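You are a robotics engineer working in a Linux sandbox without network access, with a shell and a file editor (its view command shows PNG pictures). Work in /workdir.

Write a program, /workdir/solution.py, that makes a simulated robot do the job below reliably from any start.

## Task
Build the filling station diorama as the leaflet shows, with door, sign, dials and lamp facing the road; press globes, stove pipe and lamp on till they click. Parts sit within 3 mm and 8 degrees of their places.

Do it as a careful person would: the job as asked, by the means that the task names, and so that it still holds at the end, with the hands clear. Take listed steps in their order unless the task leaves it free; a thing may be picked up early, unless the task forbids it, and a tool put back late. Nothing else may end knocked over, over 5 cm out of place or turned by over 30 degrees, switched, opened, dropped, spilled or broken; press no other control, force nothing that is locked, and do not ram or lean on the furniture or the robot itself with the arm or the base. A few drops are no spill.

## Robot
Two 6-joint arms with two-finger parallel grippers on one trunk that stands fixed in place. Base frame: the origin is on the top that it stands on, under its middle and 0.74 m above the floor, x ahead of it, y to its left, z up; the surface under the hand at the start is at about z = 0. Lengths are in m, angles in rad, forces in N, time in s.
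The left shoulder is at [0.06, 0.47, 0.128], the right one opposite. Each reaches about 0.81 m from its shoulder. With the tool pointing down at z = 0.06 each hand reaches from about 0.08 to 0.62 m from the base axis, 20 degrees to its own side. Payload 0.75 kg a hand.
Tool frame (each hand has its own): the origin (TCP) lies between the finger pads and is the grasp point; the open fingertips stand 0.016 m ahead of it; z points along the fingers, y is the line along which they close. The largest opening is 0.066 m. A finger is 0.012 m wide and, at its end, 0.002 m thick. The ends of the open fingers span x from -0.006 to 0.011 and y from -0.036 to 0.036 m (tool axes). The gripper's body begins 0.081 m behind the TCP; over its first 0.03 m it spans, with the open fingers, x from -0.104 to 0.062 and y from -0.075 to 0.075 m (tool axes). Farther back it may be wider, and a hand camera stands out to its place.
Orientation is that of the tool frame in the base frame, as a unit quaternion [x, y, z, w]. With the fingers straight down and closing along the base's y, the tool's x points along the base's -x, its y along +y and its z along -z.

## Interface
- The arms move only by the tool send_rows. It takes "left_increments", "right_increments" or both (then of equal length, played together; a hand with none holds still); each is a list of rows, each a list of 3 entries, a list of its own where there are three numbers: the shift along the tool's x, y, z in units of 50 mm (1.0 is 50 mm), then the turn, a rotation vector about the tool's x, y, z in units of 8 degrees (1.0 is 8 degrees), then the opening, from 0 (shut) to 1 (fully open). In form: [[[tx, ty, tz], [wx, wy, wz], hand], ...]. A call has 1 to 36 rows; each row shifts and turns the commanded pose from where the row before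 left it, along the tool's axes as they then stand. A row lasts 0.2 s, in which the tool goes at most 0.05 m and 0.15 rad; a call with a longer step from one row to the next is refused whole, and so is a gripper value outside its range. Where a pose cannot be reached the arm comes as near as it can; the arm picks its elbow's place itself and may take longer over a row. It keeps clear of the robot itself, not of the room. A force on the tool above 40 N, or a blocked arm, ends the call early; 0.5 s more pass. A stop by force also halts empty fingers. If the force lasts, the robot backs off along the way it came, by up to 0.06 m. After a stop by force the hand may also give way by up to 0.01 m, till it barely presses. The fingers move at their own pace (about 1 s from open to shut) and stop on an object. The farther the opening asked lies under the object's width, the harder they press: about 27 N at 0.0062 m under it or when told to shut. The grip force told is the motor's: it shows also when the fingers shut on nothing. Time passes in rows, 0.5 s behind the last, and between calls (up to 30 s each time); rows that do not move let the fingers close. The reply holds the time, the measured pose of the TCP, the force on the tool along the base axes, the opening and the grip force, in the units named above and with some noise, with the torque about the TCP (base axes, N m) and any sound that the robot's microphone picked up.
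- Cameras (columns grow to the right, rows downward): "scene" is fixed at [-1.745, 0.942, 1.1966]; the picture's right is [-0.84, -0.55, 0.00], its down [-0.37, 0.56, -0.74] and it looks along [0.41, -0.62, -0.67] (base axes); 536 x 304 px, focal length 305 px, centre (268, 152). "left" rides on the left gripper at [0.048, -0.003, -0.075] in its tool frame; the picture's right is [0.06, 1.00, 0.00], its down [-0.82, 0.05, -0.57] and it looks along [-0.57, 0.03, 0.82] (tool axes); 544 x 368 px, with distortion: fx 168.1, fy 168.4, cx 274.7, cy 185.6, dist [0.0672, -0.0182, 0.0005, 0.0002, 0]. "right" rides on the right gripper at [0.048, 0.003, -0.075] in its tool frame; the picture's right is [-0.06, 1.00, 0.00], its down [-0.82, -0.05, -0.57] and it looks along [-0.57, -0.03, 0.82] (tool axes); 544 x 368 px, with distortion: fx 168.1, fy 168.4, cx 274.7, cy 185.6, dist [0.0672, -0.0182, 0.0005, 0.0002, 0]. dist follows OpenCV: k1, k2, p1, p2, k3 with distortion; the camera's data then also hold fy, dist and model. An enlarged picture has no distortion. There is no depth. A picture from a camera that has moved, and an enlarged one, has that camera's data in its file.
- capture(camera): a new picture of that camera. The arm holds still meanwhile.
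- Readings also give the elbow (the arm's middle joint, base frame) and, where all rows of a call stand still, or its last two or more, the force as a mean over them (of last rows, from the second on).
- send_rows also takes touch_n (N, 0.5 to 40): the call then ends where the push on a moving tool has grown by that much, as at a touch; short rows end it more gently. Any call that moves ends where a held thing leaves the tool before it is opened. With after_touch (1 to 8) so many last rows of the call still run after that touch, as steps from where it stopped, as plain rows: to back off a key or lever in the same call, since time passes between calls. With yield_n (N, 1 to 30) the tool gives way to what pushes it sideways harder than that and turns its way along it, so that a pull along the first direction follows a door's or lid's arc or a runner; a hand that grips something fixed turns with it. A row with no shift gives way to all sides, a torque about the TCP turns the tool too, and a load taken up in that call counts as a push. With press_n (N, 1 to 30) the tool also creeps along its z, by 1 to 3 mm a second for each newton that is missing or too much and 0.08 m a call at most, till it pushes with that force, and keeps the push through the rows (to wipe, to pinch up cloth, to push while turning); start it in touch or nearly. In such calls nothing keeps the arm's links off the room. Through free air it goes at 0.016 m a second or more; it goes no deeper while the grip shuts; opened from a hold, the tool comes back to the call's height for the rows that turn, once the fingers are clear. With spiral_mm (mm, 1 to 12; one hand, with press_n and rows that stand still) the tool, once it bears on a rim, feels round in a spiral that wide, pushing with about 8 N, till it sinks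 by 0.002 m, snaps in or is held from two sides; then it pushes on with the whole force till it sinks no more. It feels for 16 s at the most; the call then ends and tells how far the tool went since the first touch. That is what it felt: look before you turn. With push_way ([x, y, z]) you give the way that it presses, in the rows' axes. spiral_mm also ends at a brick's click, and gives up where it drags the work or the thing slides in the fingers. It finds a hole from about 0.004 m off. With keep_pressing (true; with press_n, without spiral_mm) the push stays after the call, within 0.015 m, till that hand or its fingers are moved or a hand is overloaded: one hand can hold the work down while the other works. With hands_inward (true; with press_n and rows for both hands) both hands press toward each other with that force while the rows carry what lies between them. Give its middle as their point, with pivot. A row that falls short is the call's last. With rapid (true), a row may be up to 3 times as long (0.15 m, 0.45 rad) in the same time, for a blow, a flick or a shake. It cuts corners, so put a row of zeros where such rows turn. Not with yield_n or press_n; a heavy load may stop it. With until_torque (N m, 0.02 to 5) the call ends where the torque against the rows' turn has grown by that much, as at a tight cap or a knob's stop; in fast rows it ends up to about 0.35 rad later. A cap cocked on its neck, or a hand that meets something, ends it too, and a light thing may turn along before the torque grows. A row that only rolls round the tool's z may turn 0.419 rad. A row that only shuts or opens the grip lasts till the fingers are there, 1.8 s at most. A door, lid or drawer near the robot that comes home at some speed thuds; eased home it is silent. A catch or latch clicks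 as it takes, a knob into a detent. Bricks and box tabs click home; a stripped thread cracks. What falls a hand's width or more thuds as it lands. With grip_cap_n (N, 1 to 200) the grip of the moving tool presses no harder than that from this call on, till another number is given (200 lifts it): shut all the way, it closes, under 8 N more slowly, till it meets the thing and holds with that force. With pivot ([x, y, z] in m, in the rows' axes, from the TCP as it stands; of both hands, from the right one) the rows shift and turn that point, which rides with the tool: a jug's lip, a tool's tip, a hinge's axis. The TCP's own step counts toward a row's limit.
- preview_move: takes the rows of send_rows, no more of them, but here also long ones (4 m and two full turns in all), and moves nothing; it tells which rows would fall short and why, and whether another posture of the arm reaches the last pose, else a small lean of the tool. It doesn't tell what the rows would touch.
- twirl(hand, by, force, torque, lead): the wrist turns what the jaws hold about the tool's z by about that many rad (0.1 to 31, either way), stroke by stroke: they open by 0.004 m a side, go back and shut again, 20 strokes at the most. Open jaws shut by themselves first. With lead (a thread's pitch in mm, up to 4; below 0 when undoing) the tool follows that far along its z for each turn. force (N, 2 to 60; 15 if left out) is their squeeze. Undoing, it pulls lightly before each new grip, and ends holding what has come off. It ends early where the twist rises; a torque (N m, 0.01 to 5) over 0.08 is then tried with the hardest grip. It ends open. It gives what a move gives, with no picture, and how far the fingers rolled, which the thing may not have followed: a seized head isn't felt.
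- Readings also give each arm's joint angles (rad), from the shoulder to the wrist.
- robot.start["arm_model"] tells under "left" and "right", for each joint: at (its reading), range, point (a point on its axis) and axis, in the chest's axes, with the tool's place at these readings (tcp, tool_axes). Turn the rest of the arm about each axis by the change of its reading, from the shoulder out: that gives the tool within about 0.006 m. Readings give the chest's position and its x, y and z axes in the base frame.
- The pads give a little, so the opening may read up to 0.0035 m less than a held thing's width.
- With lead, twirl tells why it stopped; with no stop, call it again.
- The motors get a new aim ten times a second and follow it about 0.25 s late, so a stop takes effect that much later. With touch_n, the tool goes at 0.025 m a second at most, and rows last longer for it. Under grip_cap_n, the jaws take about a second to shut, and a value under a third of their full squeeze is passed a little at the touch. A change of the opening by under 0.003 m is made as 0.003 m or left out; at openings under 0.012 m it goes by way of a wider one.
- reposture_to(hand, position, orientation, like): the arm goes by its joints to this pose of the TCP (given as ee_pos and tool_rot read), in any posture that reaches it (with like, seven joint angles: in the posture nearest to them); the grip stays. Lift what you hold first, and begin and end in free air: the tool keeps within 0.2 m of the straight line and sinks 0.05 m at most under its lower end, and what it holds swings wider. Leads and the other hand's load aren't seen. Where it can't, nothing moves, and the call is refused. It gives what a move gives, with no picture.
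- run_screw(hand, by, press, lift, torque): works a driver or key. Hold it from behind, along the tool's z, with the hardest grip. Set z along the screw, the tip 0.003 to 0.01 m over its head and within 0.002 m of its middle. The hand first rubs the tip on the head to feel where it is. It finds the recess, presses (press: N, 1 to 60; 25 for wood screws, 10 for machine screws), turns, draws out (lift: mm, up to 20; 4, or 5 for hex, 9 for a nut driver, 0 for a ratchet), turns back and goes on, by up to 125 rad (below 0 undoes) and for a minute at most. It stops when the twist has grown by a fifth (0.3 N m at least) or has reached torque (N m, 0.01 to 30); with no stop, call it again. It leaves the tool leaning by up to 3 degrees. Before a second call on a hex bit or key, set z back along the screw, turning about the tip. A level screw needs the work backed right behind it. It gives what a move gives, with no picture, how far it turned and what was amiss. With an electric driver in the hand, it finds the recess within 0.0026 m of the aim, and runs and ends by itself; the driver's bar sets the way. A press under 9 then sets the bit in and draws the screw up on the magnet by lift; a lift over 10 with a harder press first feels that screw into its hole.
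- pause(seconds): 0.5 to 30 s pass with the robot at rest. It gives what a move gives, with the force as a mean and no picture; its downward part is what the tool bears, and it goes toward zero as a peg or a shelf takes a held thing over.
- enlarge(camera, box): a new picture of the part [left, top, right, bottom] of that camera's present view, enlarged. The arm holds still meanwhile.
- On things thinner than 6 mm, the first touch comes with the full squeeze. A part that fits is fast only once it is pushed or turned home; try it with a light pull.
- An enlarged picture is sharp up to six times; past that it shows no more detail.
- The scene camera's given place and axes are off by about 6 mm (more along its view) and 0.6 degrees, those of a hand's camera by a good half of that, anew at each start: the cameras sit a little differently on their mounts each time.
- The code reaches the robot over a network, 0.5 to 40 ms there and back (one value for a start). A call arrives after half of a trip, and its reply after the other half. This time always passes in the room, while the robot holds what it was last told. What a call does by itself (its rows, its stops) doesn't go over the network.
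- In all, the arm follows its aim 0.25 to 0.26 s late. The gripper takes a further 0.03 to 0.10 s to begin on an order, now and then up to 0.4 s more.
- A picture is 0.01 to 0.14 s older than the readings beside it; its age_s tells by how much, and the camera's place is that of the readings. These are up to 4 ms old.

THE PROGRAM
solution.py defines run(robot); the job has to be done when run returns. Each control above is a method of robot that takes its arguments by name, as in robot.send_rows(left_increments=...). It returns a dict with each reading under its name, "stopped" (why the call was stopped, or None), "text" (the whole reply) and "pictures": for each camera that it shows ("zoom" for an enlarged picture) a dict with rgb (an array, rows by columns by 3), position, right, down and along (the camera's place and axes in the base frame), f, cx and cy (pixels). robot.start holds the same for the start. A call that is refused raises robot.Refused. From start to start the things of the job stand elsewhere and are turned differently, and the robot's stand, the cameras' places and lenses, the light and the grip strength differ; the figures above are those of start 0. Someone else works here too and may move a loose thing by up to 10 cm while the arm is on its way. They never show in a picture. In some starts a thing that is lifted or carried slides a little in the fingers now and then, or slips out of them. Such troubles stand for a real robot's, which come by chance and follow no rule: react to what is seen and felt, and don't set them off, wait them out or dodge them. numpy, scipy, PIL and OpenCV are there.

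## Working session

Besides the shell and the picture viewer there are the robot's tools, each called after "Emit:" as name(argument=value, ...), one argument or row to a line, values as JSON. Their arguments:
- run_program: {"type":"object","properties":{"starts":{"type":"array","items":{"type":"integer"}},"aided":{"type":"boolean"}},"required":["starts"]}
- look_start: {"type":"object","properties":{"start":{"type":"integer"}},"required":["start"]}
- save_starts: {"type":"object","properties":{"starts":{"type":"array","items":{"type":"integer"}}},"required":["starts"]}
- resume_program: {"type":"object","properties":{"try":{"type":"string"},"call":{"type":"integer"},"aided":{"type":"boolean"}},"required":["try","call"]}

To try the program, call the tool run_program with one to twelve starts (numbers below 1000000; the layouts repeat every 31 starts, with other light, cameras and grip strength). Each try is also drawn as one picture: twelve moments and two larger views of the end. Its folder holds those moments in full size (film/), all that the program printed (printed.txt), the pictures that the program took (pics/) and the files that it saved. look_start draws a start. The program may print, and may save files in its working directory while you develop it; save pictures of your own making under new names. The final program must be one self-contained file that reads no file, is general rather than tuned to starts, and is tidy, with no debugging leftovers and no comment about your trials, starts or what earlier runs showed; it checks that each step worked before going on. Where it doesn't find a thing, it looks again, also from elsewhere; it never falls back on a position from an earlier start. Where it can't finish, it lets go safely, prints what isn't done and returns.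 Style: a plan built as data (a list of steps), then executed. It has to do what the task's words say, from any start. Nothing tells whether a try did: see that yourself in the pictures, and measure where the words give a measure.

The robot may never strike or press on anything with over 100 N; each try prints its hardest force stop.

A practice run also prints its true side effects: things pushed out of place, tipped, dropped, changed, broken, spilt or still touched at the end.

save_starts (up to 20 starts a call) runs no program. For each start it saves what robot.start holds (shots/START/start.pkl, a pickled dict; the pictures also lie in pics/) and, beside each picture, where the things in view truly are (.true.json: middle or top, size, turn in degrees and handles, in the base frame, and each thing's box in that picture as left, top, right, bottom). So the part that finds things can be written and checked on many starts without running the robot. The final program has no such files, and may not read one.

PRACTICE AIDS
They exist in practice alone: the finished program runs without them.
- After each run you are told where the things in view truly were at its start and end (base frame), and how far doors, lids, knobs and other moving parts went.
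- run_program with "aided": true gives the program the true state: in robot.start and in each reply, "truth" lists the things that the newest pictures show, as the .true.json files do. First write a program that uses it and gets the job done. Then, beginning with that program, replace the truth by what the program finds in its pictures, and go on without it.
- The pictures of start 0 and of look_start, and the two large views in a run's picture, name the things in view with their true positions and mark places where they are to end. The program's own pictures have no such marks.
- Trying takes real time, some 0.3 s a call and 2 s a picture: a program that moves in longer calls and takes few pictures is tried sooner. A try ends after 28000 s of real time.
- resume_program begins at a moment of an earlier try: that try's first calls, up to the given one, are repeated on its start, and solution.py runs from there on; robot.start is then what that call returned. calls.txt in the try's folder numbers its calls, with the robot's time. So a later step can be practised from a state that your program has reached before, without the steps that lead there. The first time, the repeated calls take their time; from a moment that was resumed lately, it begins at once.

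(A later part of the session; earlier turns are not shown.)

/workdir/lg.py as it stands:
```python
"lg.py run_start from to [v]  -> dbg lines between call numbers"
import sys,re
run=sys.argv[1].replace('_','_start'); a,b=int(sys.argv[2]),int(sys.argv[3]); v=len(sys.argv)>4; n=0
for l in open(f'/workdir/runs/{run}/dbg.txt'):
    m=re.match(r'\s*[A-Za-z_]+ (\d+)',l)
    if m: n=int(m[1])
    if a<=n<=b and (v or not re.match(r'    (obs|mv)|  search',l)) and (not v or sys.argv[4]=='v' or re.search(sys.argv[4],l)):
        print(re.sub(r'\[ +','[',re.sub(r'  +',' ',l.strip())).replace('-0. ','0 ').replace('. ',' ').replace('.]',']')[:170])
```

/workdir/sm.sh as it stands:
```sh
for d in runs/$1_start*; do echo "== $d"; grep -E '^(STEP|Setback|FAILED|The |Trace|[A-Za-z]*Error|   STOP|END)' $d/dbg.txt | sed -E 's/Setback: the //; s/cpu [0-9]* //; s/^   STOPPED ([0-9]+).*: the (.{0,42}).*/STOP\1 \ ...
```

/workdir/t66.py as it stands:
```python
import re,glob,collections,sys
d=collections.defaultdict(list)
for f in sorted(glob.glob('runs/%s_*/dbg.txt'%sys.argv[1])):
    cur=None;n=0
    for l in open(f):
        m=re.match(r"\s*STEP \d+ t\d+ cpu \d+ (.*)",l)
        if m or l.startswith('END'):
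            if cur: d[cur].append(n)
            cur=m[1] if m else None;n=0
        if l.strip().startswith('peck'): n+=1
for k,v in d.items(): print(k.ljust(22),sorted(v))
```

Emit:
run_program(
  starts=[100,101,102,103,104,105,106,107,108,109],
)

```text
start 100: the program ran to its end; ended at 1104 s after 694 calls; force stops 0; side effects: none; picture: runs/033_start100/film.png
truly, at the start (base frame, m): shop counter middle [0.185, 0.345, 0.01], turned 129.0 degrees; brick back wall middle [0.477, 0.311, 0.047], turned -90.0 degrees; brick side wall middle [0.405, 0.336, 0.047], turned -90.0 degrees; brick side wall middle [0.333, 0.336, 0.047], turned -90.0 degrees; shop front middle [0.345, 0.216, 0.047], turned 0.0 degrees; flat roof middle [0.457, -0.259, 0.02], turned -88.0 degrees; garage sign middle [0.477, 0.201, 0.024], turned -90.0 degrees; pump island middle [0.357, -0.282, 0.019], turned -87.0 degrees; red petrol pump middle [0.301, -0.187, 0.04], turned -138.0 degrees; yellow petrol pump middle [0.235, -0.289, 0.04], turned 10.0 degrees; oil drum middle [0.284, -0.333, 0.025], turned -117.0 degrees; picket fence middle [0.247, 0.196, 0.029], turned -90.0 degrees; stove pipe middle [0.492, -0.357, 0.017], turned -78.0 degrees; pump globe middle [0.241, -0.087, 0.018], turned 35.0 degrees; pump globe middle [0.179, 0.229, 0.009], turned 171.0 degrees; street lamp middle [0.345, -0.386, 0.017], turned -89.0 degrees
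truly, at the end (base frame, m): brick side wall middle [0.416, 0.006, 0.063], turned -180.0 degrees; shop front middle [0.385, 0.056, 0.063], turned -90.0 degrees; flat roof middle [0.416, 0.057, 0.112], turned -90.0 degrees; garage sign middle [0.385, 0.057, 0.125], turned -90.0 degrees; pump island middle [0.329, -0.064, 0.035], turned 90.0 degrees; red petrol pump middle [0.329, -0.04, 0.067], turned -90.0 degrees; yellow petrol pump middle [0.329, -0.087, 0.067], turned -90.0 degrees; oil drum middle [0.421, -0.041, 0.041], turned 74.0 degrees; picket fence middle [0.451, -0.088, 0.045], turned -90.0 degrees; stove pipe middle [0.436, 0.017, 0.129], turned 180.0 degrees; pump globe middle [0.329, -0.04, 0.104], turned 106.0 degrees; pump globe middle [0.329, -0.087, 0.104], turned 103.0 degrees; street lamp middle [0.387, -0.127, 0.078], turned -89.0 degrees
missing []

start 101: the program ran to its end; ended at 1145 s after 713 calls; force stops 0; side effects: none; picture: runs/033_start101/film.png
truly, at the start (base frame, m): shop counter middle [0.444, 0.324, 0.024], turned 81.0 degrees; brick back wall middle [0.477, 0.311, 0.047], turned -90.0 degrees; brick side wall middle [0.405, 0.336, 0.047], turned -90.0 degrees; brick side wall middle [0.333, 0.336, 0.047], turned -90.0 degrees; shop front middle [0.345, 0.216, 0.047], turned 0.0 degrees; flat roof middle [0.457, -0.259, 0.02], turned -88.0 degrees; garage sign middle [0.477, 0.201, 0.024], turned -90.0 degrees; pump island middle [0.36, -0.254, 0.019], turned 86.0 degrees; red petrol pump middle [0.241, -0.064, 0.04], turned 44.0 degrees; yellow petrol pump middle [0.239, -0.027, 0.04], turned 10.0 degrees; oil drum middle [0.236, -0.32, 0.025], turned 145.0 degrees; picket fence middle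 [0.247, 0.196, 0.029], turned -90.0 degrees; stove pipe middle [0.269, -0.424, 0.008], turned -75.0 degrees; pump globe middle [0.198, 0.214, 0.013], turned -118.0 degrees; street lamp middle [0.471, -0.386, 0.013], turned -75.0 degrees; diorama base middle [0.375, -0.009, 0.059], turned -90.0 degrees
truly, at the end (base frame, m): brick side wall middle [0.417, 0.006, 0.063], turned -180.0 degrees; brick side wall middle [0.416, 0.106, 0.063], turned -180.0 degrees; shop front middle [0.385, 0.056, 0.063], turned -90.0 degrees; flat roof middle [0.416, 0.057, 0.112], turned -90.0 degrees; garage sign middle [0.384, 0.057, 0.125], turned -90.0 degrees; pump island middle [0.329, -0.064, 0.035], turned -90.0 degrees; red petrol pump middle [0.329, -0.04, 0.067], turned -90.0 degrees; yellow petrol pump middle [0.329, -0.087, 0.067], turned -90.0 degrees; oil drum middle [0.421, -0.041, 0.041], turned -23.0 degrees; picket fence middle [0.451, -0.089, 0.045], turned -90.0 degrees; stove pipe middle [0.436, 0.017, 0.129], turned -97.0 degrees; pump globe middle [0.329, -0.04, 0.104], turned -56.0 degrees; pump globe middle [0.329, -0.087, 0.104], turned -11.0 degrees; street lamp middle [0.387, -0.127, 0.078], turned -91.0 degrees
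missing []

start 102: the program ran to its end; ended at 1082 s after 668 calls; force stops 0; side effects: none; picture: runs/033_start102/film.png
truly, at the start (base frame, m): shop counter middle [0.177, 0.346, 0.024], turned -4.0 degrees; brick back wall middle [0.427, 0.311, 0.047], turned -90.0 degrees; brick side wall middle [0.355, 0.336, 0.047], turned -90.0 degrees; brick side wall middle [0.283, 0.336, 0.047], turned -90.0 degrees; shop front middle [0.295, 0.216, 0.047], turned 0.0 degrees; flat roof middle [0.407, -0.259, 0.02], turned -88.0 degrees; garage sign middle [0.427, 0.201, 0.024], turned -90.0 degrees; pump island middle [0.31, -0.254, 0.019], turned 86.0 degrees; yellow petrol pump middle [0.201, -0.163, 0.04], turned 74.0 degrees; oil drum middle [0.256, -0.389, 0.025], turned 89.0 degrees; picket fence middle [0.197, 0.196, 0.029], turned -90.0 degrees; stove pipe middle [0.44, -0.386, 0.017], turned -134.0 degrees; pump globe middle [0.231, 0.187, 0.018], turned -29.0 degrees; street lamp middle [0.37, -0.403, 0.013], turned -31.0 degrees; diorama base middle [0.325, -0.009, 0.059], turned -90.0 degrees; blue project board middle [0.315, -0.009, 0.01], turned -90.0 degrees
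truly, at the end (base frame, m): brick side wall middle [0.366, 0.006, 0.063], turned 180.0 degrees; shop front middle [0.335, 0.056, 0.063], turned -90.0 degrees; flat roof middle [0.366, 0.056, 0.112], turned -90.0 degrees; garage sign middle [0.334, 0.057, 0.125], turned -90.0 degrees; pump island middle [0.279, -0.063, 0.035], turned -90.0 degrees; red petrol pump middle [0.279, -0.04, 0.067], turned -90.0 degrees; yellow petrol pump middle [0.279, -0.086, 0.067], turned -90.0 degrees; oil drum middle [0.37, -0.041, 0.041], turned -64.0 degrees; picket fence middle [0.4, -0.09, 0.045], turned -90.0 degrees; stove pipe middle [0.385, 0.016, 0.129], turned 109.0 degrees; pump globe middle [0.279, -0.04, 0.104], turned 60.0 degrees; pump globe middle [0.279, -0.086, 0.104], turned 120.0 degrees; street lamp middle [0.336, -0.126, 0.078], turned -93.0 degrees
missing []

start 103: the program ran to its end; ended at 1172 s after 696 calls; force stops 0; side effects: none; picture: runs/033_start103/film.png
truly, at the start (base frame, m): shop counter middle [0.201, 0.233, 0.021], turned -43.0 degrees; brick back wall middle [0.477, 0.261, 0.047], turned -90.0 degrees; brick side wall middle [0.405, 0.286, 0.047], turned -90.0 degrees; brick side wall middle [0.333, 0.286, 0.047], turned -90.0 degrees; shop front middle [0.345, 0.166, 0.047], turned 0.0 degrees; flat roof middle [0.457, -0.309, 0.02], turned -88.0 degrees; garage sign middle [0.477, 0.151, 0.024], turned -90.0 degrees; pump island middle [0.247, -0.272, 0.019], turned -91.0 degrees; red petrol pump middle [0.231, -0.19, 0.04], turned -36.0 degrees; yellow petrol pump middle [0.296, -0.262, 0.04], turned 154.0 degrees; oil drum middle [0.282, -0.475, 0.011], turned 0.0 degrees; picket fence middle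 [0.247, 0.146, 0.029], turned -90.0 degrees; stove pipe middle [0.25, -0.399, 0.017], turned -88.0 degrees; pump globe middle [0.28, 0.21, 0.018], turned 95.0 degrees; pump globe middle [0.38, -0.306, 0.018], turned 1.0 degrees; street lamp middle [0.327, -0.403, 0.017], turned -99.0 degrees
truly, at the end (base frame, m): brick side wall middle [0.416, -0.044, 0.063], turned 0.0 degrees; shop front middle [0.385, 0.006, 0.063], turned -90.0 degrees; flat roof middle [0.416, 0.007, 0.112], turned -90.0 degrees; garage sign middle [0.385, 0.007, 0.125], turned -89.0 degrees; pump island middle [0.329, -0.114, 0.035], turned -90.0 degrees; red petrol pump middle [0.329, -0.091, 0.067], turned -90.0 degrees; yellow petrol pump middle [0.329, -0.137, 0.067], turned -90.0 degrees; oil drum middle [0.421, -0.09, 0.041], turned -165.0 degrees; picket fence middle [0.451, -0.139, 0.045], turned -90.0 degrees; stove pipe middle [0.436, -0.033, 0.129], turned -176.0 degrees; pump globe middle [0.329, -0.137, 0.104], turned 16.0 degrees; pump globe middle [0.329, -0.091, 0.104], turned -133.0 degrees; street lamp middle [0.387, -0.177, 0.078], turned -89.0 degrees; diorama base middle [0.375, -0.059, 0.059], turned -90.0 degrees; blue project board middle [0.365, -0.059, 0.01], turned -90.0 degrees
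missing []

start 104: the program ran to its end; ended at 1140 s after 713 calls; force stops 0; side effects: none; picture: runs/033_start104/film.png
truly, at the start (base frame, m): shop counter middle [0.298, 0.358, 0.01], turned -43.0 degrees; brick back wall middle [0.477, 0.261, 0.047], turned -90.0 degrees; brick side wall middle [0.405, 0.286, 0.047], turned -90.0 degrees; brick side wall middle [0.333, 0.286, 0.047], turned -90.0 degrees; shop front middle [0.345, 0.166, 0.047], turned 0.0 degrees; flat roof middle [0.457, -0.309, 0.02], turned -88.0 degrees; garage sign middle [0.477, 0.151, 0.024], turned -90.0 degrees; pump island middle [0.338, -0.274, 0.019], turned -15.0 degrees; red petrol pump middle [0.232, -0.287, 0.04], turned -124.0 degrees; yellow petrol pump middle [0.234, -0.18, 0.04], turned 2.0 degrees; oil drum middle [0.236, -0.426, 0.025], turned 17.0 degrees; picket fence middle [0.247, 0.146, 0.029], turned -90.0 degrees; stove pipe middle [0.375, -0.458, 0.013], turned -9.0 degrees; pump globe middle [0.191, 0.22, 0.009], turned 132.0 degrees; pump globe middle [0.225, -0.082, 0.018], turned -180.0 degrees; street lamp middle [0.38, -0.364, 0.017], turned 172.0 degrees
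truly, at the end (base frame, m): brick side wall middle [0.417, -0.044, 0.063], turned 180.0 degrees; brick side wall middle [0.416, 0.056, 0.063], turned -180.0 degrees; shop front middle [0.385, 0.006, 0.063], turned -90.0 degrees; flat roof middle [0.416, 0.007, 0.112], turned -90.0 degrees; garage sign middle [0.385, 0.007, 0.125], turned -90.0 degrees; pump island middle [0.329, -0.113, 0.035], turned -90.0 degrees; red petrol pump middle [0.33, -0.09, 0.067], turned -90.0 degrees; yellow petrol pump middle [0.329, -0.136, 0.067], turned -90.0 degrees; oil drum middle [0.421, -0.091, 0.041], turned -72.0 degrees; picket fence middle [0.451, -0.139, 0.045], turned -90.0 degrees; stove pipe middle [0.436, -0.033, 0.129], turned -174.0 degrees; pump globe middle [0.329, -0.136, 0.104], turned 107.0 degrees; pump globe middle [0.33, -0.09, 0.104], turned 92.0 degrees; street lamp middle [0.387, -0.177, 0.078], turned -90.0 degrees; diorama base middle [0.375, -0.059, 0.059], turned -90.0 degrees; blue project board middle [0.365, -0.059, 0.01], turned -90.0 degrees
missing []

start 105: the program ran to its end; ended at 1058 s after 642 calls; force stops 0; side effects: none; picture: runs/033_start105/film.png
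truly, at the start (base frame, m): shop counter middle [0.19, 0.335, 0.01], turned 123.0 degrees; brick back wall middle [0.477, 0.311, 0.047], turned -90.0 degrees; brick side wall middle [0.405, 0.336, 0.047], turned -90.0 degrees; brick side wall middle [0.333, 0.336, 0.047], turned -90.0 degrees; shop front middle [0.345, 0.216, 0.047], turned 0.0 degrees; flat roof middle [0.457, -0.259, 0.02], turned -88.0 degrees; garage sign middle [0.477, 0.201, 0.024], turned -90.0 degrees; pump island middle [0.36, -0.254, 0.019], turned 86.0 degrees; red petrol pump middle [0.246, -0.126, 0.04], turned 33.0 degrees; yellow petrol pump middle [0.179, -0.087, 0.009], turned 99.0 degrees; oil drum middle [0.335, -0.369, 0.025], turned 12.0 degrees; picket fence middle [0.247, 0.196, 0.029], turned -90.0 degrees; stove pipe middle [0.467, -0.351, 0.017], turned 84.0 degrees; pump globe middle [0.193, 0.105, 0.009], turned 77.0 degrees; pump globe middle [0.278, -0.241, 0.018], turned 36.0 degrees; street lamp middle [0.234, -0.362, 0.017], turned -81.0 degrees
truly, at the end (base frame, m): brick side wall middle [0.415, 0.107, 0.063], turned -180.0 degrees; brick side wall middle [0.416, 0.006, 0.063], turned 179.0 degrees; shop front middle [0.384, 0.056, 0.063], turned -90.0 degrees; flat roof middle [0.416, 0.056, 0.112], turned -90.0 degrees; garage sign middle [0.385, 0.055, 0.125], turned -90.0 degrees; pump island middle [0.329, -0.063, 0.035], turned 90.0 degrees; red petrol pump middle [0.329, -0.04, 0.067], turned -90.0 degrees; yellow petrol pump middle [0.329, -0.086, 0.067], turned -91.0 degrees; oil drum middle [0.421, -0.041, 0.041], turned -147.0 degrees; picket fence middle [0.45, -0.089, 0.045], turned -90.0 degrees; stove pipe middle [0.436, 0.016, 0.129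], turned -180.0 degrees; pump globe middle [0.329, -0.086, 0.104], turned 121.0 degrees; pump globe middle [0.329, -0.04, 0.104], turned -121.0 degrees; street lamp middle [0.386, -0.127, 0.078], turned -91.0 degrees
missing []

start 106: the program ran to its end; ended at 1252 s after 768 calls; force stops 0; side effects: none; picture: runs/033_start106/film.png
truly, at the start (base frame, m): shop counter middle [0.209, 0.413, 0.01], turned 2.0 degrees; brick back wall middle [0.427, 0.311, 0.047], turned -90.0 degrees; brick side wall middle [0.355, 0.336, 0.047], turned -90.0 degrees; brick side wall middle [0.283, 0.336, 0.047], turned -90.0 degrees; shop front middle [0.295, 0.216, 0.047], turned 0.0 degrees; flat roof middle [0.407, -0.259, 0.02], turned -88.0 degrees; garage sign middle [0.427, 0.201, 0.024], turned -90.0 degrees; pump island middle [0.287, -0.217, 0.019], turned -26.0 degrees; red petrol pump middle [0.191, -0.092, 0.04], turned -123.0 degrees; picket fence middle [0.197, 0.196, 0.029], turned -90.0 degrees; stove pipe middle [0.265, -0.346, 0.017], turned 175.0 degrees; pump globe middle [0.282, 0.178, 0.018], turned 31.0 degrees; street lamp middle [0.322, -0.341, 0.017], turned 137.0 degrees; diorama base middle [0.325, -0.009, 0.059], turned -90.0 degrees; blue project board middle [0.315, -0.009, 0.01], turned -90.0 degrees; diorama leaflet middle [0.596, -0.042, 0.133], turned -90.0 degrees
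truly, at the end (base frame, m): brick side wall middle [0.367, 0.007, 0.063], turned -179.0 degrees; shop front middle [0.335, 0.057, 0.063], turned -90.0 degrees; flat roof middle [0.367, 0.056, 0.112], turned -90.0 degrees; garage sign middle [0.335, 0.056, 0.125], turned -90.0 degrees; pump island middle [0.28, -0.063, 0.035], turned -90.0 degrees; red petrol pump middle [0.281, -0.041, 0.067], turned -90.0 degrees; yellow petrol pump middle [0.281, -0.086, 0.067], turned -89.0 degrees; oil drum middle [0.372, -0.04, 0.041], turned -68.0 degrees; picket fence middle [0.402, -0.088, 0.045], turned -90.0 degrees; stove pipe middle [0.387, 0.016, 0.129], turned -150.0 degrees; pump globe middle [0.281, -0.041, 0.104], turned 61.0 degrees; pump globe middle [0.281, -0.086, 0.104], turned 75.0 degrees; street lamp middle [0.338, -0.126, 0.078], turned -91.0 degrees
missing []

start 107: the program ran to its end; ended at 1021 s after 619 calls; force stops 0; side effects: none; picture: runs/033_start107/film.png
truly, at the start (base frame, m): shop counter middle [0.241, 0.265, 0.024], turned -14.0 degrees; brick back wall middle [0.427, 0.261, 0.047], turned -90.0 degrees; brick side wall middle [0.355, 0.286, 0.047], turned -90.0 degrees; brick side wall middle [0.283, 0.286, 0.047], turned -90.0 degrees; shop front middle [0.295, 0.166, 0.047], turned 0.0 degrees; flat roof middle [0.407, -0.309, 0.02], turned -88.0 degrees; garage sign middle [0.427, 0.151, 0.024], turned -90.0 degrees; pump island middle [0.31, -0.304, 0.019], turned 86.0 degrees; red petrol pump middle [0.206, 0.043, 0.04], turned 43.0 degrees; yellow petrol pump middle [0.256, -0.33, 0.04], turned 122.0 degrees; picket fence middle [0.197, 0.146, 0.029], turned -90.0 degrees; pump globe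 middle [0.197, -0.15, 0.018], turned 155.0 degrees; street lamp middle [0.479, -0.383, 0.013], turned 57.0 degrees; diorama base middle [0.325, -0.059, 0.059], turned -90.0 degrees; blue project board middle [0.315, -0.059, 0.01], turned -90.0 degrees; diorama leaflet middle [0.587, -0.09, 0.133], turned -88.0 degrees
truly, at the end (base frame, m): brick side wall middle [0.366, -0.044, 0.063], turned 180.0 degrees; shop front middle [0.335, 0.006, 0.063], turned -90.0 degrees; flat roof middle [0.366, 0.007, 0.112], turned -90.0 degrees; garage sign middle [0.335, 0.007, 0.125], turned -90.0 degrees; pump island middle [0.279, -0.114, 0.035], turned 90.0 degrees; red petrol pump middle [0.279, -0.091, 0.067], turned -90.0 degrees; yellow petrol pump middle [0.279, -0.137, 0.067], turned -90.0 degrees; oil drum middle [0.371, -0.091, 0.041], turned -101.0 degrees; picket fence middle [0.401, -0.139, 0.045], turned -90.0 degrees; stove pipe middle [0.386, -0.033, 0.129], turned -67.0 degrees; pump globe middle [0.279, -0.137, 0.104], turned -108.0 degrees; pump globe middle [0.279, -0.091, 0.104], turned 104.0 degrees; street lamp middle [0.337, -0.177, 0.078], turned -90.0 degrees; diorama base middle [0.325, -0.059, 0.059], turned -90.0 degrees; blue project board middle [0.315, -0.059, 0.01], turned -90.0 degrees
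missing []

start 108: the program ran to its end; ended at 1206 s after 736 calls; force stops 0; side effects: none; picture: runs/033_start108/film.png
truly, at the start (base frame, m): shop counter middle [0.238, 0.406, 0.01], turned 6.0 degrees; brick back wall middle [0.477, 0.311, 0.047], turned -90.0 degrees; brick side wall middle [0.405, 0.336, 0.047], turned -90.0 degrees; brick side wall middle [0.333, 0.336, 0.047], turned -90.0 degrees; shop front middle [0.345, 0.216, 0.047], turned 0.0 degrees; flat roof middle [0.464, -0.249, 0.02], turned 94.0 degrees; garage sign middle [0.477, 0.201, 0.024], turned -90.0 degrees; pump island middle [0.342, -0.23, 0.019], turned 49.0 degrees; red petrol pump middle [0.234, -0.176, 0.04], turned 76.0 degrees; yellow petrol pump middle [0.231, -0.124, 0.04], turned -48.0 degrees; oil drum middle [0.258, -0.33, 0.025], turned -58.0 degrees; picket fence middle [0.247, 0.196, 0.029], turned -90.0 degrees; stove pipe middle [0.405, -0.45, 0.008], turned 67.0 degrees; pump globe middle [0.224, 0.262, 0.018], turned 85.0 degrees; pump globe middle [0.249, -0.243, 0.018], turned -67.0 degrees; street lamp middle [0.222, -0.378, 0.013], turned -141.0 degrees
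truly, at the end (base frame, m): shop counter middle [0.419, 0.056, 0.04], turned 90.0 degrees; brick side wall middle [0.416, 0.107, 0.063], turned -180.0 degrees; brick side wall middle [0.416, 0.007, 0.063], turned -180.0 degrees; shop front middle [0.385, 0.056, 0.063], turned -90.0 degrees; flat roof middle [0.417, 0.057, 0.112], turned -90.0 degrees; garage sign middle [0.385, 0.057, 0.125], turned -90.0 degrees; pump island middle [0.329, -0.063, 0.035], turned 90.0 degrees; red petrol pump middle [0.33, -0.04, 0.067], turned -90.0 degrees; yellow petrol pump middle [0.329, -0.086, 0.067], turned -91.0 degrees; oil drum middle [0.421, -0.041, 0.041], turned 144.0 degrees; picket fence middle [0.451, -0.088, 0.045], turned -90.0 degrees; stove pipe middle [0.437, 0.017, 0.129], turned 172.0 degrees; pump globe middle [0.329, -0.086, 0.104], turned -12.0 degrees; pump globe middle [0.33, -0.04, 0.104], turned 106.0 degrees; street lamp middle [0.387, -0.127, 0.078], turned -90.0 degrees
missing []

start 109: the program ran to its end; ended at 1300 s after 762 calls; force stops 0; side effects: none; picture: runs/033_start109/film.png
truly, at the start (base frame, m): shop counter middle [0.226, 0.394, 0.021], turned 100.0 degrees; brick back wall middle [0.477, 0.311, 0.047], turned -90.0 degrees; brick side wall middle [0.405, 0.336, 0.047], turned -90.0 degrees; brick side wall middle [0.333, 0.336, 0.047], turned -90.0 degrees; shop front middle [0.345, 0.216, 0.047], turned 0.0 degrees; flat roof middle [0.457, -0.259, 0.02], turned -88.0 degrees; garage sign middle [0.477, 0.201, 0.024], turned -90.0 degrees; pump island middle [0.36, -0.254, 0.019], turned 86.0 degrees; red petrol pump middle [0.244, -0.099, 0.04], turned -116.0 degrees; oil drum middle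 [0.236, -0.377, 0.025], turned -25.0 degrees; picket fence middle [0.247, 0.196, 0.029], turned -90.0 degrees; stove pipe middle [0.295, -0.409, 0.013], turned 151.0 degrees; pump globe middle [0.243, 0.014, 0.018], turned -143.0 degrees; pump globe middle [0.355, 0.261, 0.018], turned 69.0 degrees; street lamp middle [0.386, -0.388, 0.014], turned -94.0 degrees; diorama base middle [0.375, -0.009, 0.059], turned -90.0 degrees
truly, at the end (base frame, m): shop counter middle [0.42, 0.056, 0.04], turned -90.0 degrees; brick back wall middle [0.448, 0.056, 0.063], turned 90.0 degrees; brick side wall middle [0.417, 0.106, 0.063], turned -180.0 degrees; brick side wall middle [0.417, 0.006, 0.063], turned 180.0 degrees; shop front middle [0.385, 0.056, 0.063], turned -90.0 degrees; flat roof middle [0.416, 0.056, 0.112], turned -90.0 degrees; garage sign middle [0.385, 0.055, 0.125], turned -90.0 degrees; pump island middle [0.329, -0.064, 0.035], turned -90.0 degrees; red petrol pump middle [0.329, -0.041, 0.067], turned -90.0 degrees; yellow petrol pump middle [0.33, -0.087, 0.067], turned -90.0 degrees; oil drum middle [0.421, -0.041, 0.041], turned -179.0 degrees; picket fence middle [0.451, -0.089, 0.045], turned -90.0 degrees; stove pipe middle [0.436, 0.016, 0.129], turned 88.0 degrees; pump globe middle [0.33, -0.087, 0.104], turned 101.0 degrees; pump globe middle [0.329, -0.041, 0.104], turned 75.0 degrees; street lamp middle [0.387, -0.127, 0.078], turned -90.0 degrees
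missing []
```

```bash
cd /workdir && bash sm.sh 033; for d in runs/033_start*; do echo -n "$d clicks: "; grep -c -E 'SOUND.*(snap|click)' $d/dbg.txt; done; grep -h SOUND runs/033_start*/dbg.txt | sed -E 's/SOUND [0-9]+//' | sort | uniq -c; python t66.py 033
```

```text
== runs/033_start100
 654 yellow pump's globe|END 694 {'send_rows': [465, 869.4675526618958], 'capture': [|

== runs/033_start101
 477 red pump|red pump is not where it was thought to be.
 673 yellow pump's globe|END 713 {'send_rows': [497, 879.4246754646301], 'capture': [|

== runs/033_start102
 609 yellow pump's globe|END 668 {'send_rows': [471, 814.843141078949], 'capture': [2|

== runs/033_start103
 656 yellow pump's globe|END 696 {'send_rows': [466, 917.6162796020508], 'capture': [|

== runs/033_start104
 660 yellow pump's globe|END 713 {'send_rows': [461, 916.1344692707062], 'capture': [|

== runs/033_start105
 605 yellow pump's globe|END 642 {'send_rows': [437, 891.6515710353851], 'capture': [|

== runs/033_start106
 705 yellow pump's globe|END 768 {'send_rows': [529, 1068.9223828315735], 'capture': |

== runs/033_start107
 578 yellow pump's globe|END 619 {'send_rows': [419, 743.9160189628601], 'capture': [|

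== runs/033_start108
 696 yellow pump's globe|END 736 {'send_rows': [521, 967.040456533432], 'capture': [2|

== runs/033_start109
 610 lamp|lamp has turned in the fingers.
 721 yellow pump's globe|END 762 {'send_rows': [515, 1007.3409552574158], 'capture': |

runs/033_start100 clicks: 4
runs/033_start101 clicks: 4
runs/033_start102 clicks: 4
runs/033_start103 clicks: 4
runs/033_start104 clicks: 4
runs/033_start105 clicks: 4
runs/033_start106 clicks: 4
runs/033_start107 clicks: 4
runs/033_start108 clicks: 4
runs/033_start109 clicks: 4
     40     snap
counter                [1, 1, 1, 1, 1, 1, 1, 2, 2, 2]
left side wall         [1, 1, 1, 1, 1, 1, 1, 2, 2, 2]
right side wall        [1, 1, 1, 1, 1, 1, 1, 2, 3, 4]
back wall              [1, 1, 1, 1, 1, 1, 1, 1, 2, 2]
shop front             [1, 1, 1, 1, 1, 1, 1, 2, 2, 2]
roof                   [1, 1, 1, 1, 2, 2, 2, 3, 4, 4]
stove pipe             [1, 1, 1, 1, 1, 1, 1, 1, 1, 1]
sign                   [1, 1, 1, 1, 1, 1, 1, 2, 2, 2]
oil drum               [1, 1, 1, 1, 1, 1, 2, 2, 2, 2]
fence                  [1, 1, 1, 1, 1, 1, 1, 2, 3, 3]
pump island            [1, 1, 1, 1, 1, 1, 1, 1, 1, 2]
red pump               [1, 1, 1, 1, 1, 1, 1, 2, 2, 2]
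yellow pump            [1, 1, 1, 1, 1, 1, 1, 1, 1, 3]
lamp                   [1, 1, 1, 1, 1, 1, 1, 2, 2, 3]
red pump's globe       [1, 1, 1, 1, 1, 1, 1, 1, 2, 2]
yellow pump's globe    [1, 1, 1, 1, 1, 1, 1, 4, 4, 5]
```

```bash
cd /workdir && python lg.py 033_109 610 680 | cut -c1-150 | head -70
```

```text
regain 610 t1001 yellow pump sup 0.45 sh 0.84 n 182 moved [0.5 -0.4 -0.1 0.5 0.1 0.3]
weigh yellow pump 1.20 -> 4.56
check 610 t1001 None offset [0 0.4 0 0.1 0.5 0.3] sd
STEP 610 t1001 cpu 295 lamp
plan 610 t1001 lamp right 30.2 tilt 15 az 77 cam up > tilt 8 az 139 cam up station [0 0 30] w13 d12 SKEW
grip 613 t1042 66.0 -> 65.7 F 0.0 moved [0 -0.2 0.2 0 0 0 ]
confirm 616 t1053 lamp 0.57/0.64/0.82 0.57/0.65/0.81 moved [0.7 0.1 0 -1.2 -0.6 -0.2]
confirm 618 t1055 lamp 0.57/0.64/0.82 0.51/0.62/0.81 0.58/0.64/0.82 0.51/0.62/0.81 moved [-0.2 0 -0.1 -0.8 -0.1 -0.1]
grip 623 t1061 0.0 -> 11.4 F 33.4 moved [0.2 -1.3 1 0.1 0.3 -0.1]
regain 625 t1062 lamp sup 0.70 sh 0.90 n 116 moved [1.2 0.6 -0.7 -1.6 -1.6 -0.7]
regain 628 t1068 lamp sup 0.71 sh 0.91 n 114 moved [0 0.1 -0.1 0 0.2 0 ]
bear 636 t1076 [0 0 0] read [-3.2 -1.8 -2.6] moved [-0.4 -0.2 0.3 0 0.2 0 ]
grip 637 t1077 21.7 -> 21.7 F 0.0 moved [0.1 0.1 -0.9 0.1 -0.1 0 ]
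plan 638 t1079 lamp right 10.2 tilt 22 az -95 cam up > tilt 72 az 74 cam lo final [0 0 30] w13 d12
confirm 641 t1090 lamp 0.71/0.62/0.85 0.71/0.62/0.85 moved [-0.4 -0.4 0.8 0.2 -0.3 0.2]
confirm 643 t1092 lamp 0.72/0.62/0.86 0.69/0.65/0.80 0.72/0.62/0.86 0.68/0.66/0.79 moved [0.1 -0.1 -1.2 1.8 -0.4 -0.1]
clear_grips 643 t1092 1.0
clear_grips 645 t1094 1.0
grip 649 t1098 0.0 -> 11.4 F 32.6 moved [0.3 -0.6 0.4 0.2 0.3 0 ]
regain 651 t1099 lamp sup 0.75 sh 0.88 n 71 moved [0 -0.1 -0.2 -1 0.2 0.3]
regain 655 t1109 lamp sup 0.37 sh 0.83 n 65 moved [-0.1 0.2 -0.1 -0.9 -0.1 1.8]
watch 655 t1109 True offset [2 -1.8 34.9 -0.1 -1.3 1.7] sd [0.55 1.28 0.32 0.98 0.53 5.32]
stand_by 656 t1117 left az 149 out 128 up 101
regain 657 t1117 lamp sup 0.66 sh 0.88 n 97 moved [0.5 -2.1 0.5 -1.8 1.3 12.1]
watch 657 t1117 True offset [4.4 -3.1 33.9 -1.5 -3.3 13.8] sd [0.29 0.37 0.28 0.23 0.23 0.85]
Setback: the lamp has turned in the fingers.
regain 662 t1128 lamp sup 0.44 sh 0.91 n 66 moved [0.4 -0.1 0 0.2 0.3 0.6]
watch 662 t1128 True offset [-0.1 0.7 31.5 -0.2 0.2 0.3] sd [0.73 1.05 0.31 0.74 0.56 2.17]
stand_by 664 t1138 left az 149 out 129 up 55
regain 665 t1138 lamp sup 0.62 sh 0.90 n 96 moved [0 0.1 0 0 0.1 -0.4]
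watch 665 t1138 True offset [1.5 -0.6 29.2 -0.6 -0.1 -0.2] sd [0.3 0.31 0.24 0.21 0.25 0.91]
regain 667 t1140 lamp sup 0.59 sh 0.89 n 99 moved [0 -0.2 0 0.1 0.1 -0.1]
watch 667 t1140 True offset [-1.1 1 16.2 -0.1 0.2 0 ] sd [0.53 0.38 0.34 0.25 0.35 0.84]
regain 668 t1140 lamp sup 0.43 sh 0.90 n 65 moved [0 0 0 0 0 0.1]
watch 668 t1140 True offset [-1.2 1.1 16.5 0.1 0.2 0 ] sd [0.28 0.3 0.21 0.23 0.23 0.93]
peck 671 t1144 True offset [0.1 -0.4 4.6 -0.2 0.1 -0.2] sd
slide_home 673 t1146 True offset [-0.6 0.6 1.1 0 0.6 -0.2] sd
bear 674 t1147 [0 0 0] read [1.6 0.2 0.7] moved [0 0.1 0.1 0 0 -0.1]
regain 675 t1147 lamp sup 0.66 sh 0.87 n 85 moved [0.2 0.1 -0.2 -0.1 0.6 -0.8]
watch 675 t1147 True offset [-0.5 0.2 0.8 -0.6 0.4 -1.1] sd [0.71 0.56 0.53 0.43 0.52 0.87]
regain 676 t1147 lamp sup 0.40 sh 0.84 n 71 moved [0 0 0 -0.1 -0.1 0.2]
watch 676 t1147 True offset [-0.6 0.1 1 -0.5 0.3 -1 ] sd [0.36 0.43 0.23 0.3 0.25 0.91]
faces_right 676 t1147 True offset [-0.6 0.1 1 -0.5 0.3 -1 ] sd
bear 677 t1150 [0 0 -6] read [1.2 0.8 12.5] moved [0 0 -0.3 0.2 0.1 0 ]
bear 678 t1151 [0 0 -9] read [0.8 0.1 16.7] moved [0 0 -0.1 0.1 0 -0.1]
SOUND 679 snap
bear 679 t1152 [0 0 -12] read [0.7 -0.6 14.7] moved [-0.6 0.2 -0.9 -0.4 -0.1 -0.1]
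press 679 t1152 None offset [-0.7 -0.5 -0.4 -0.5 0.1 -1.1] sd
bear 680 t1154 [0 0 0] read [-0.1 -4.2 1.6] moved [0 0 0.2 0 -0.1 -0.2]
```

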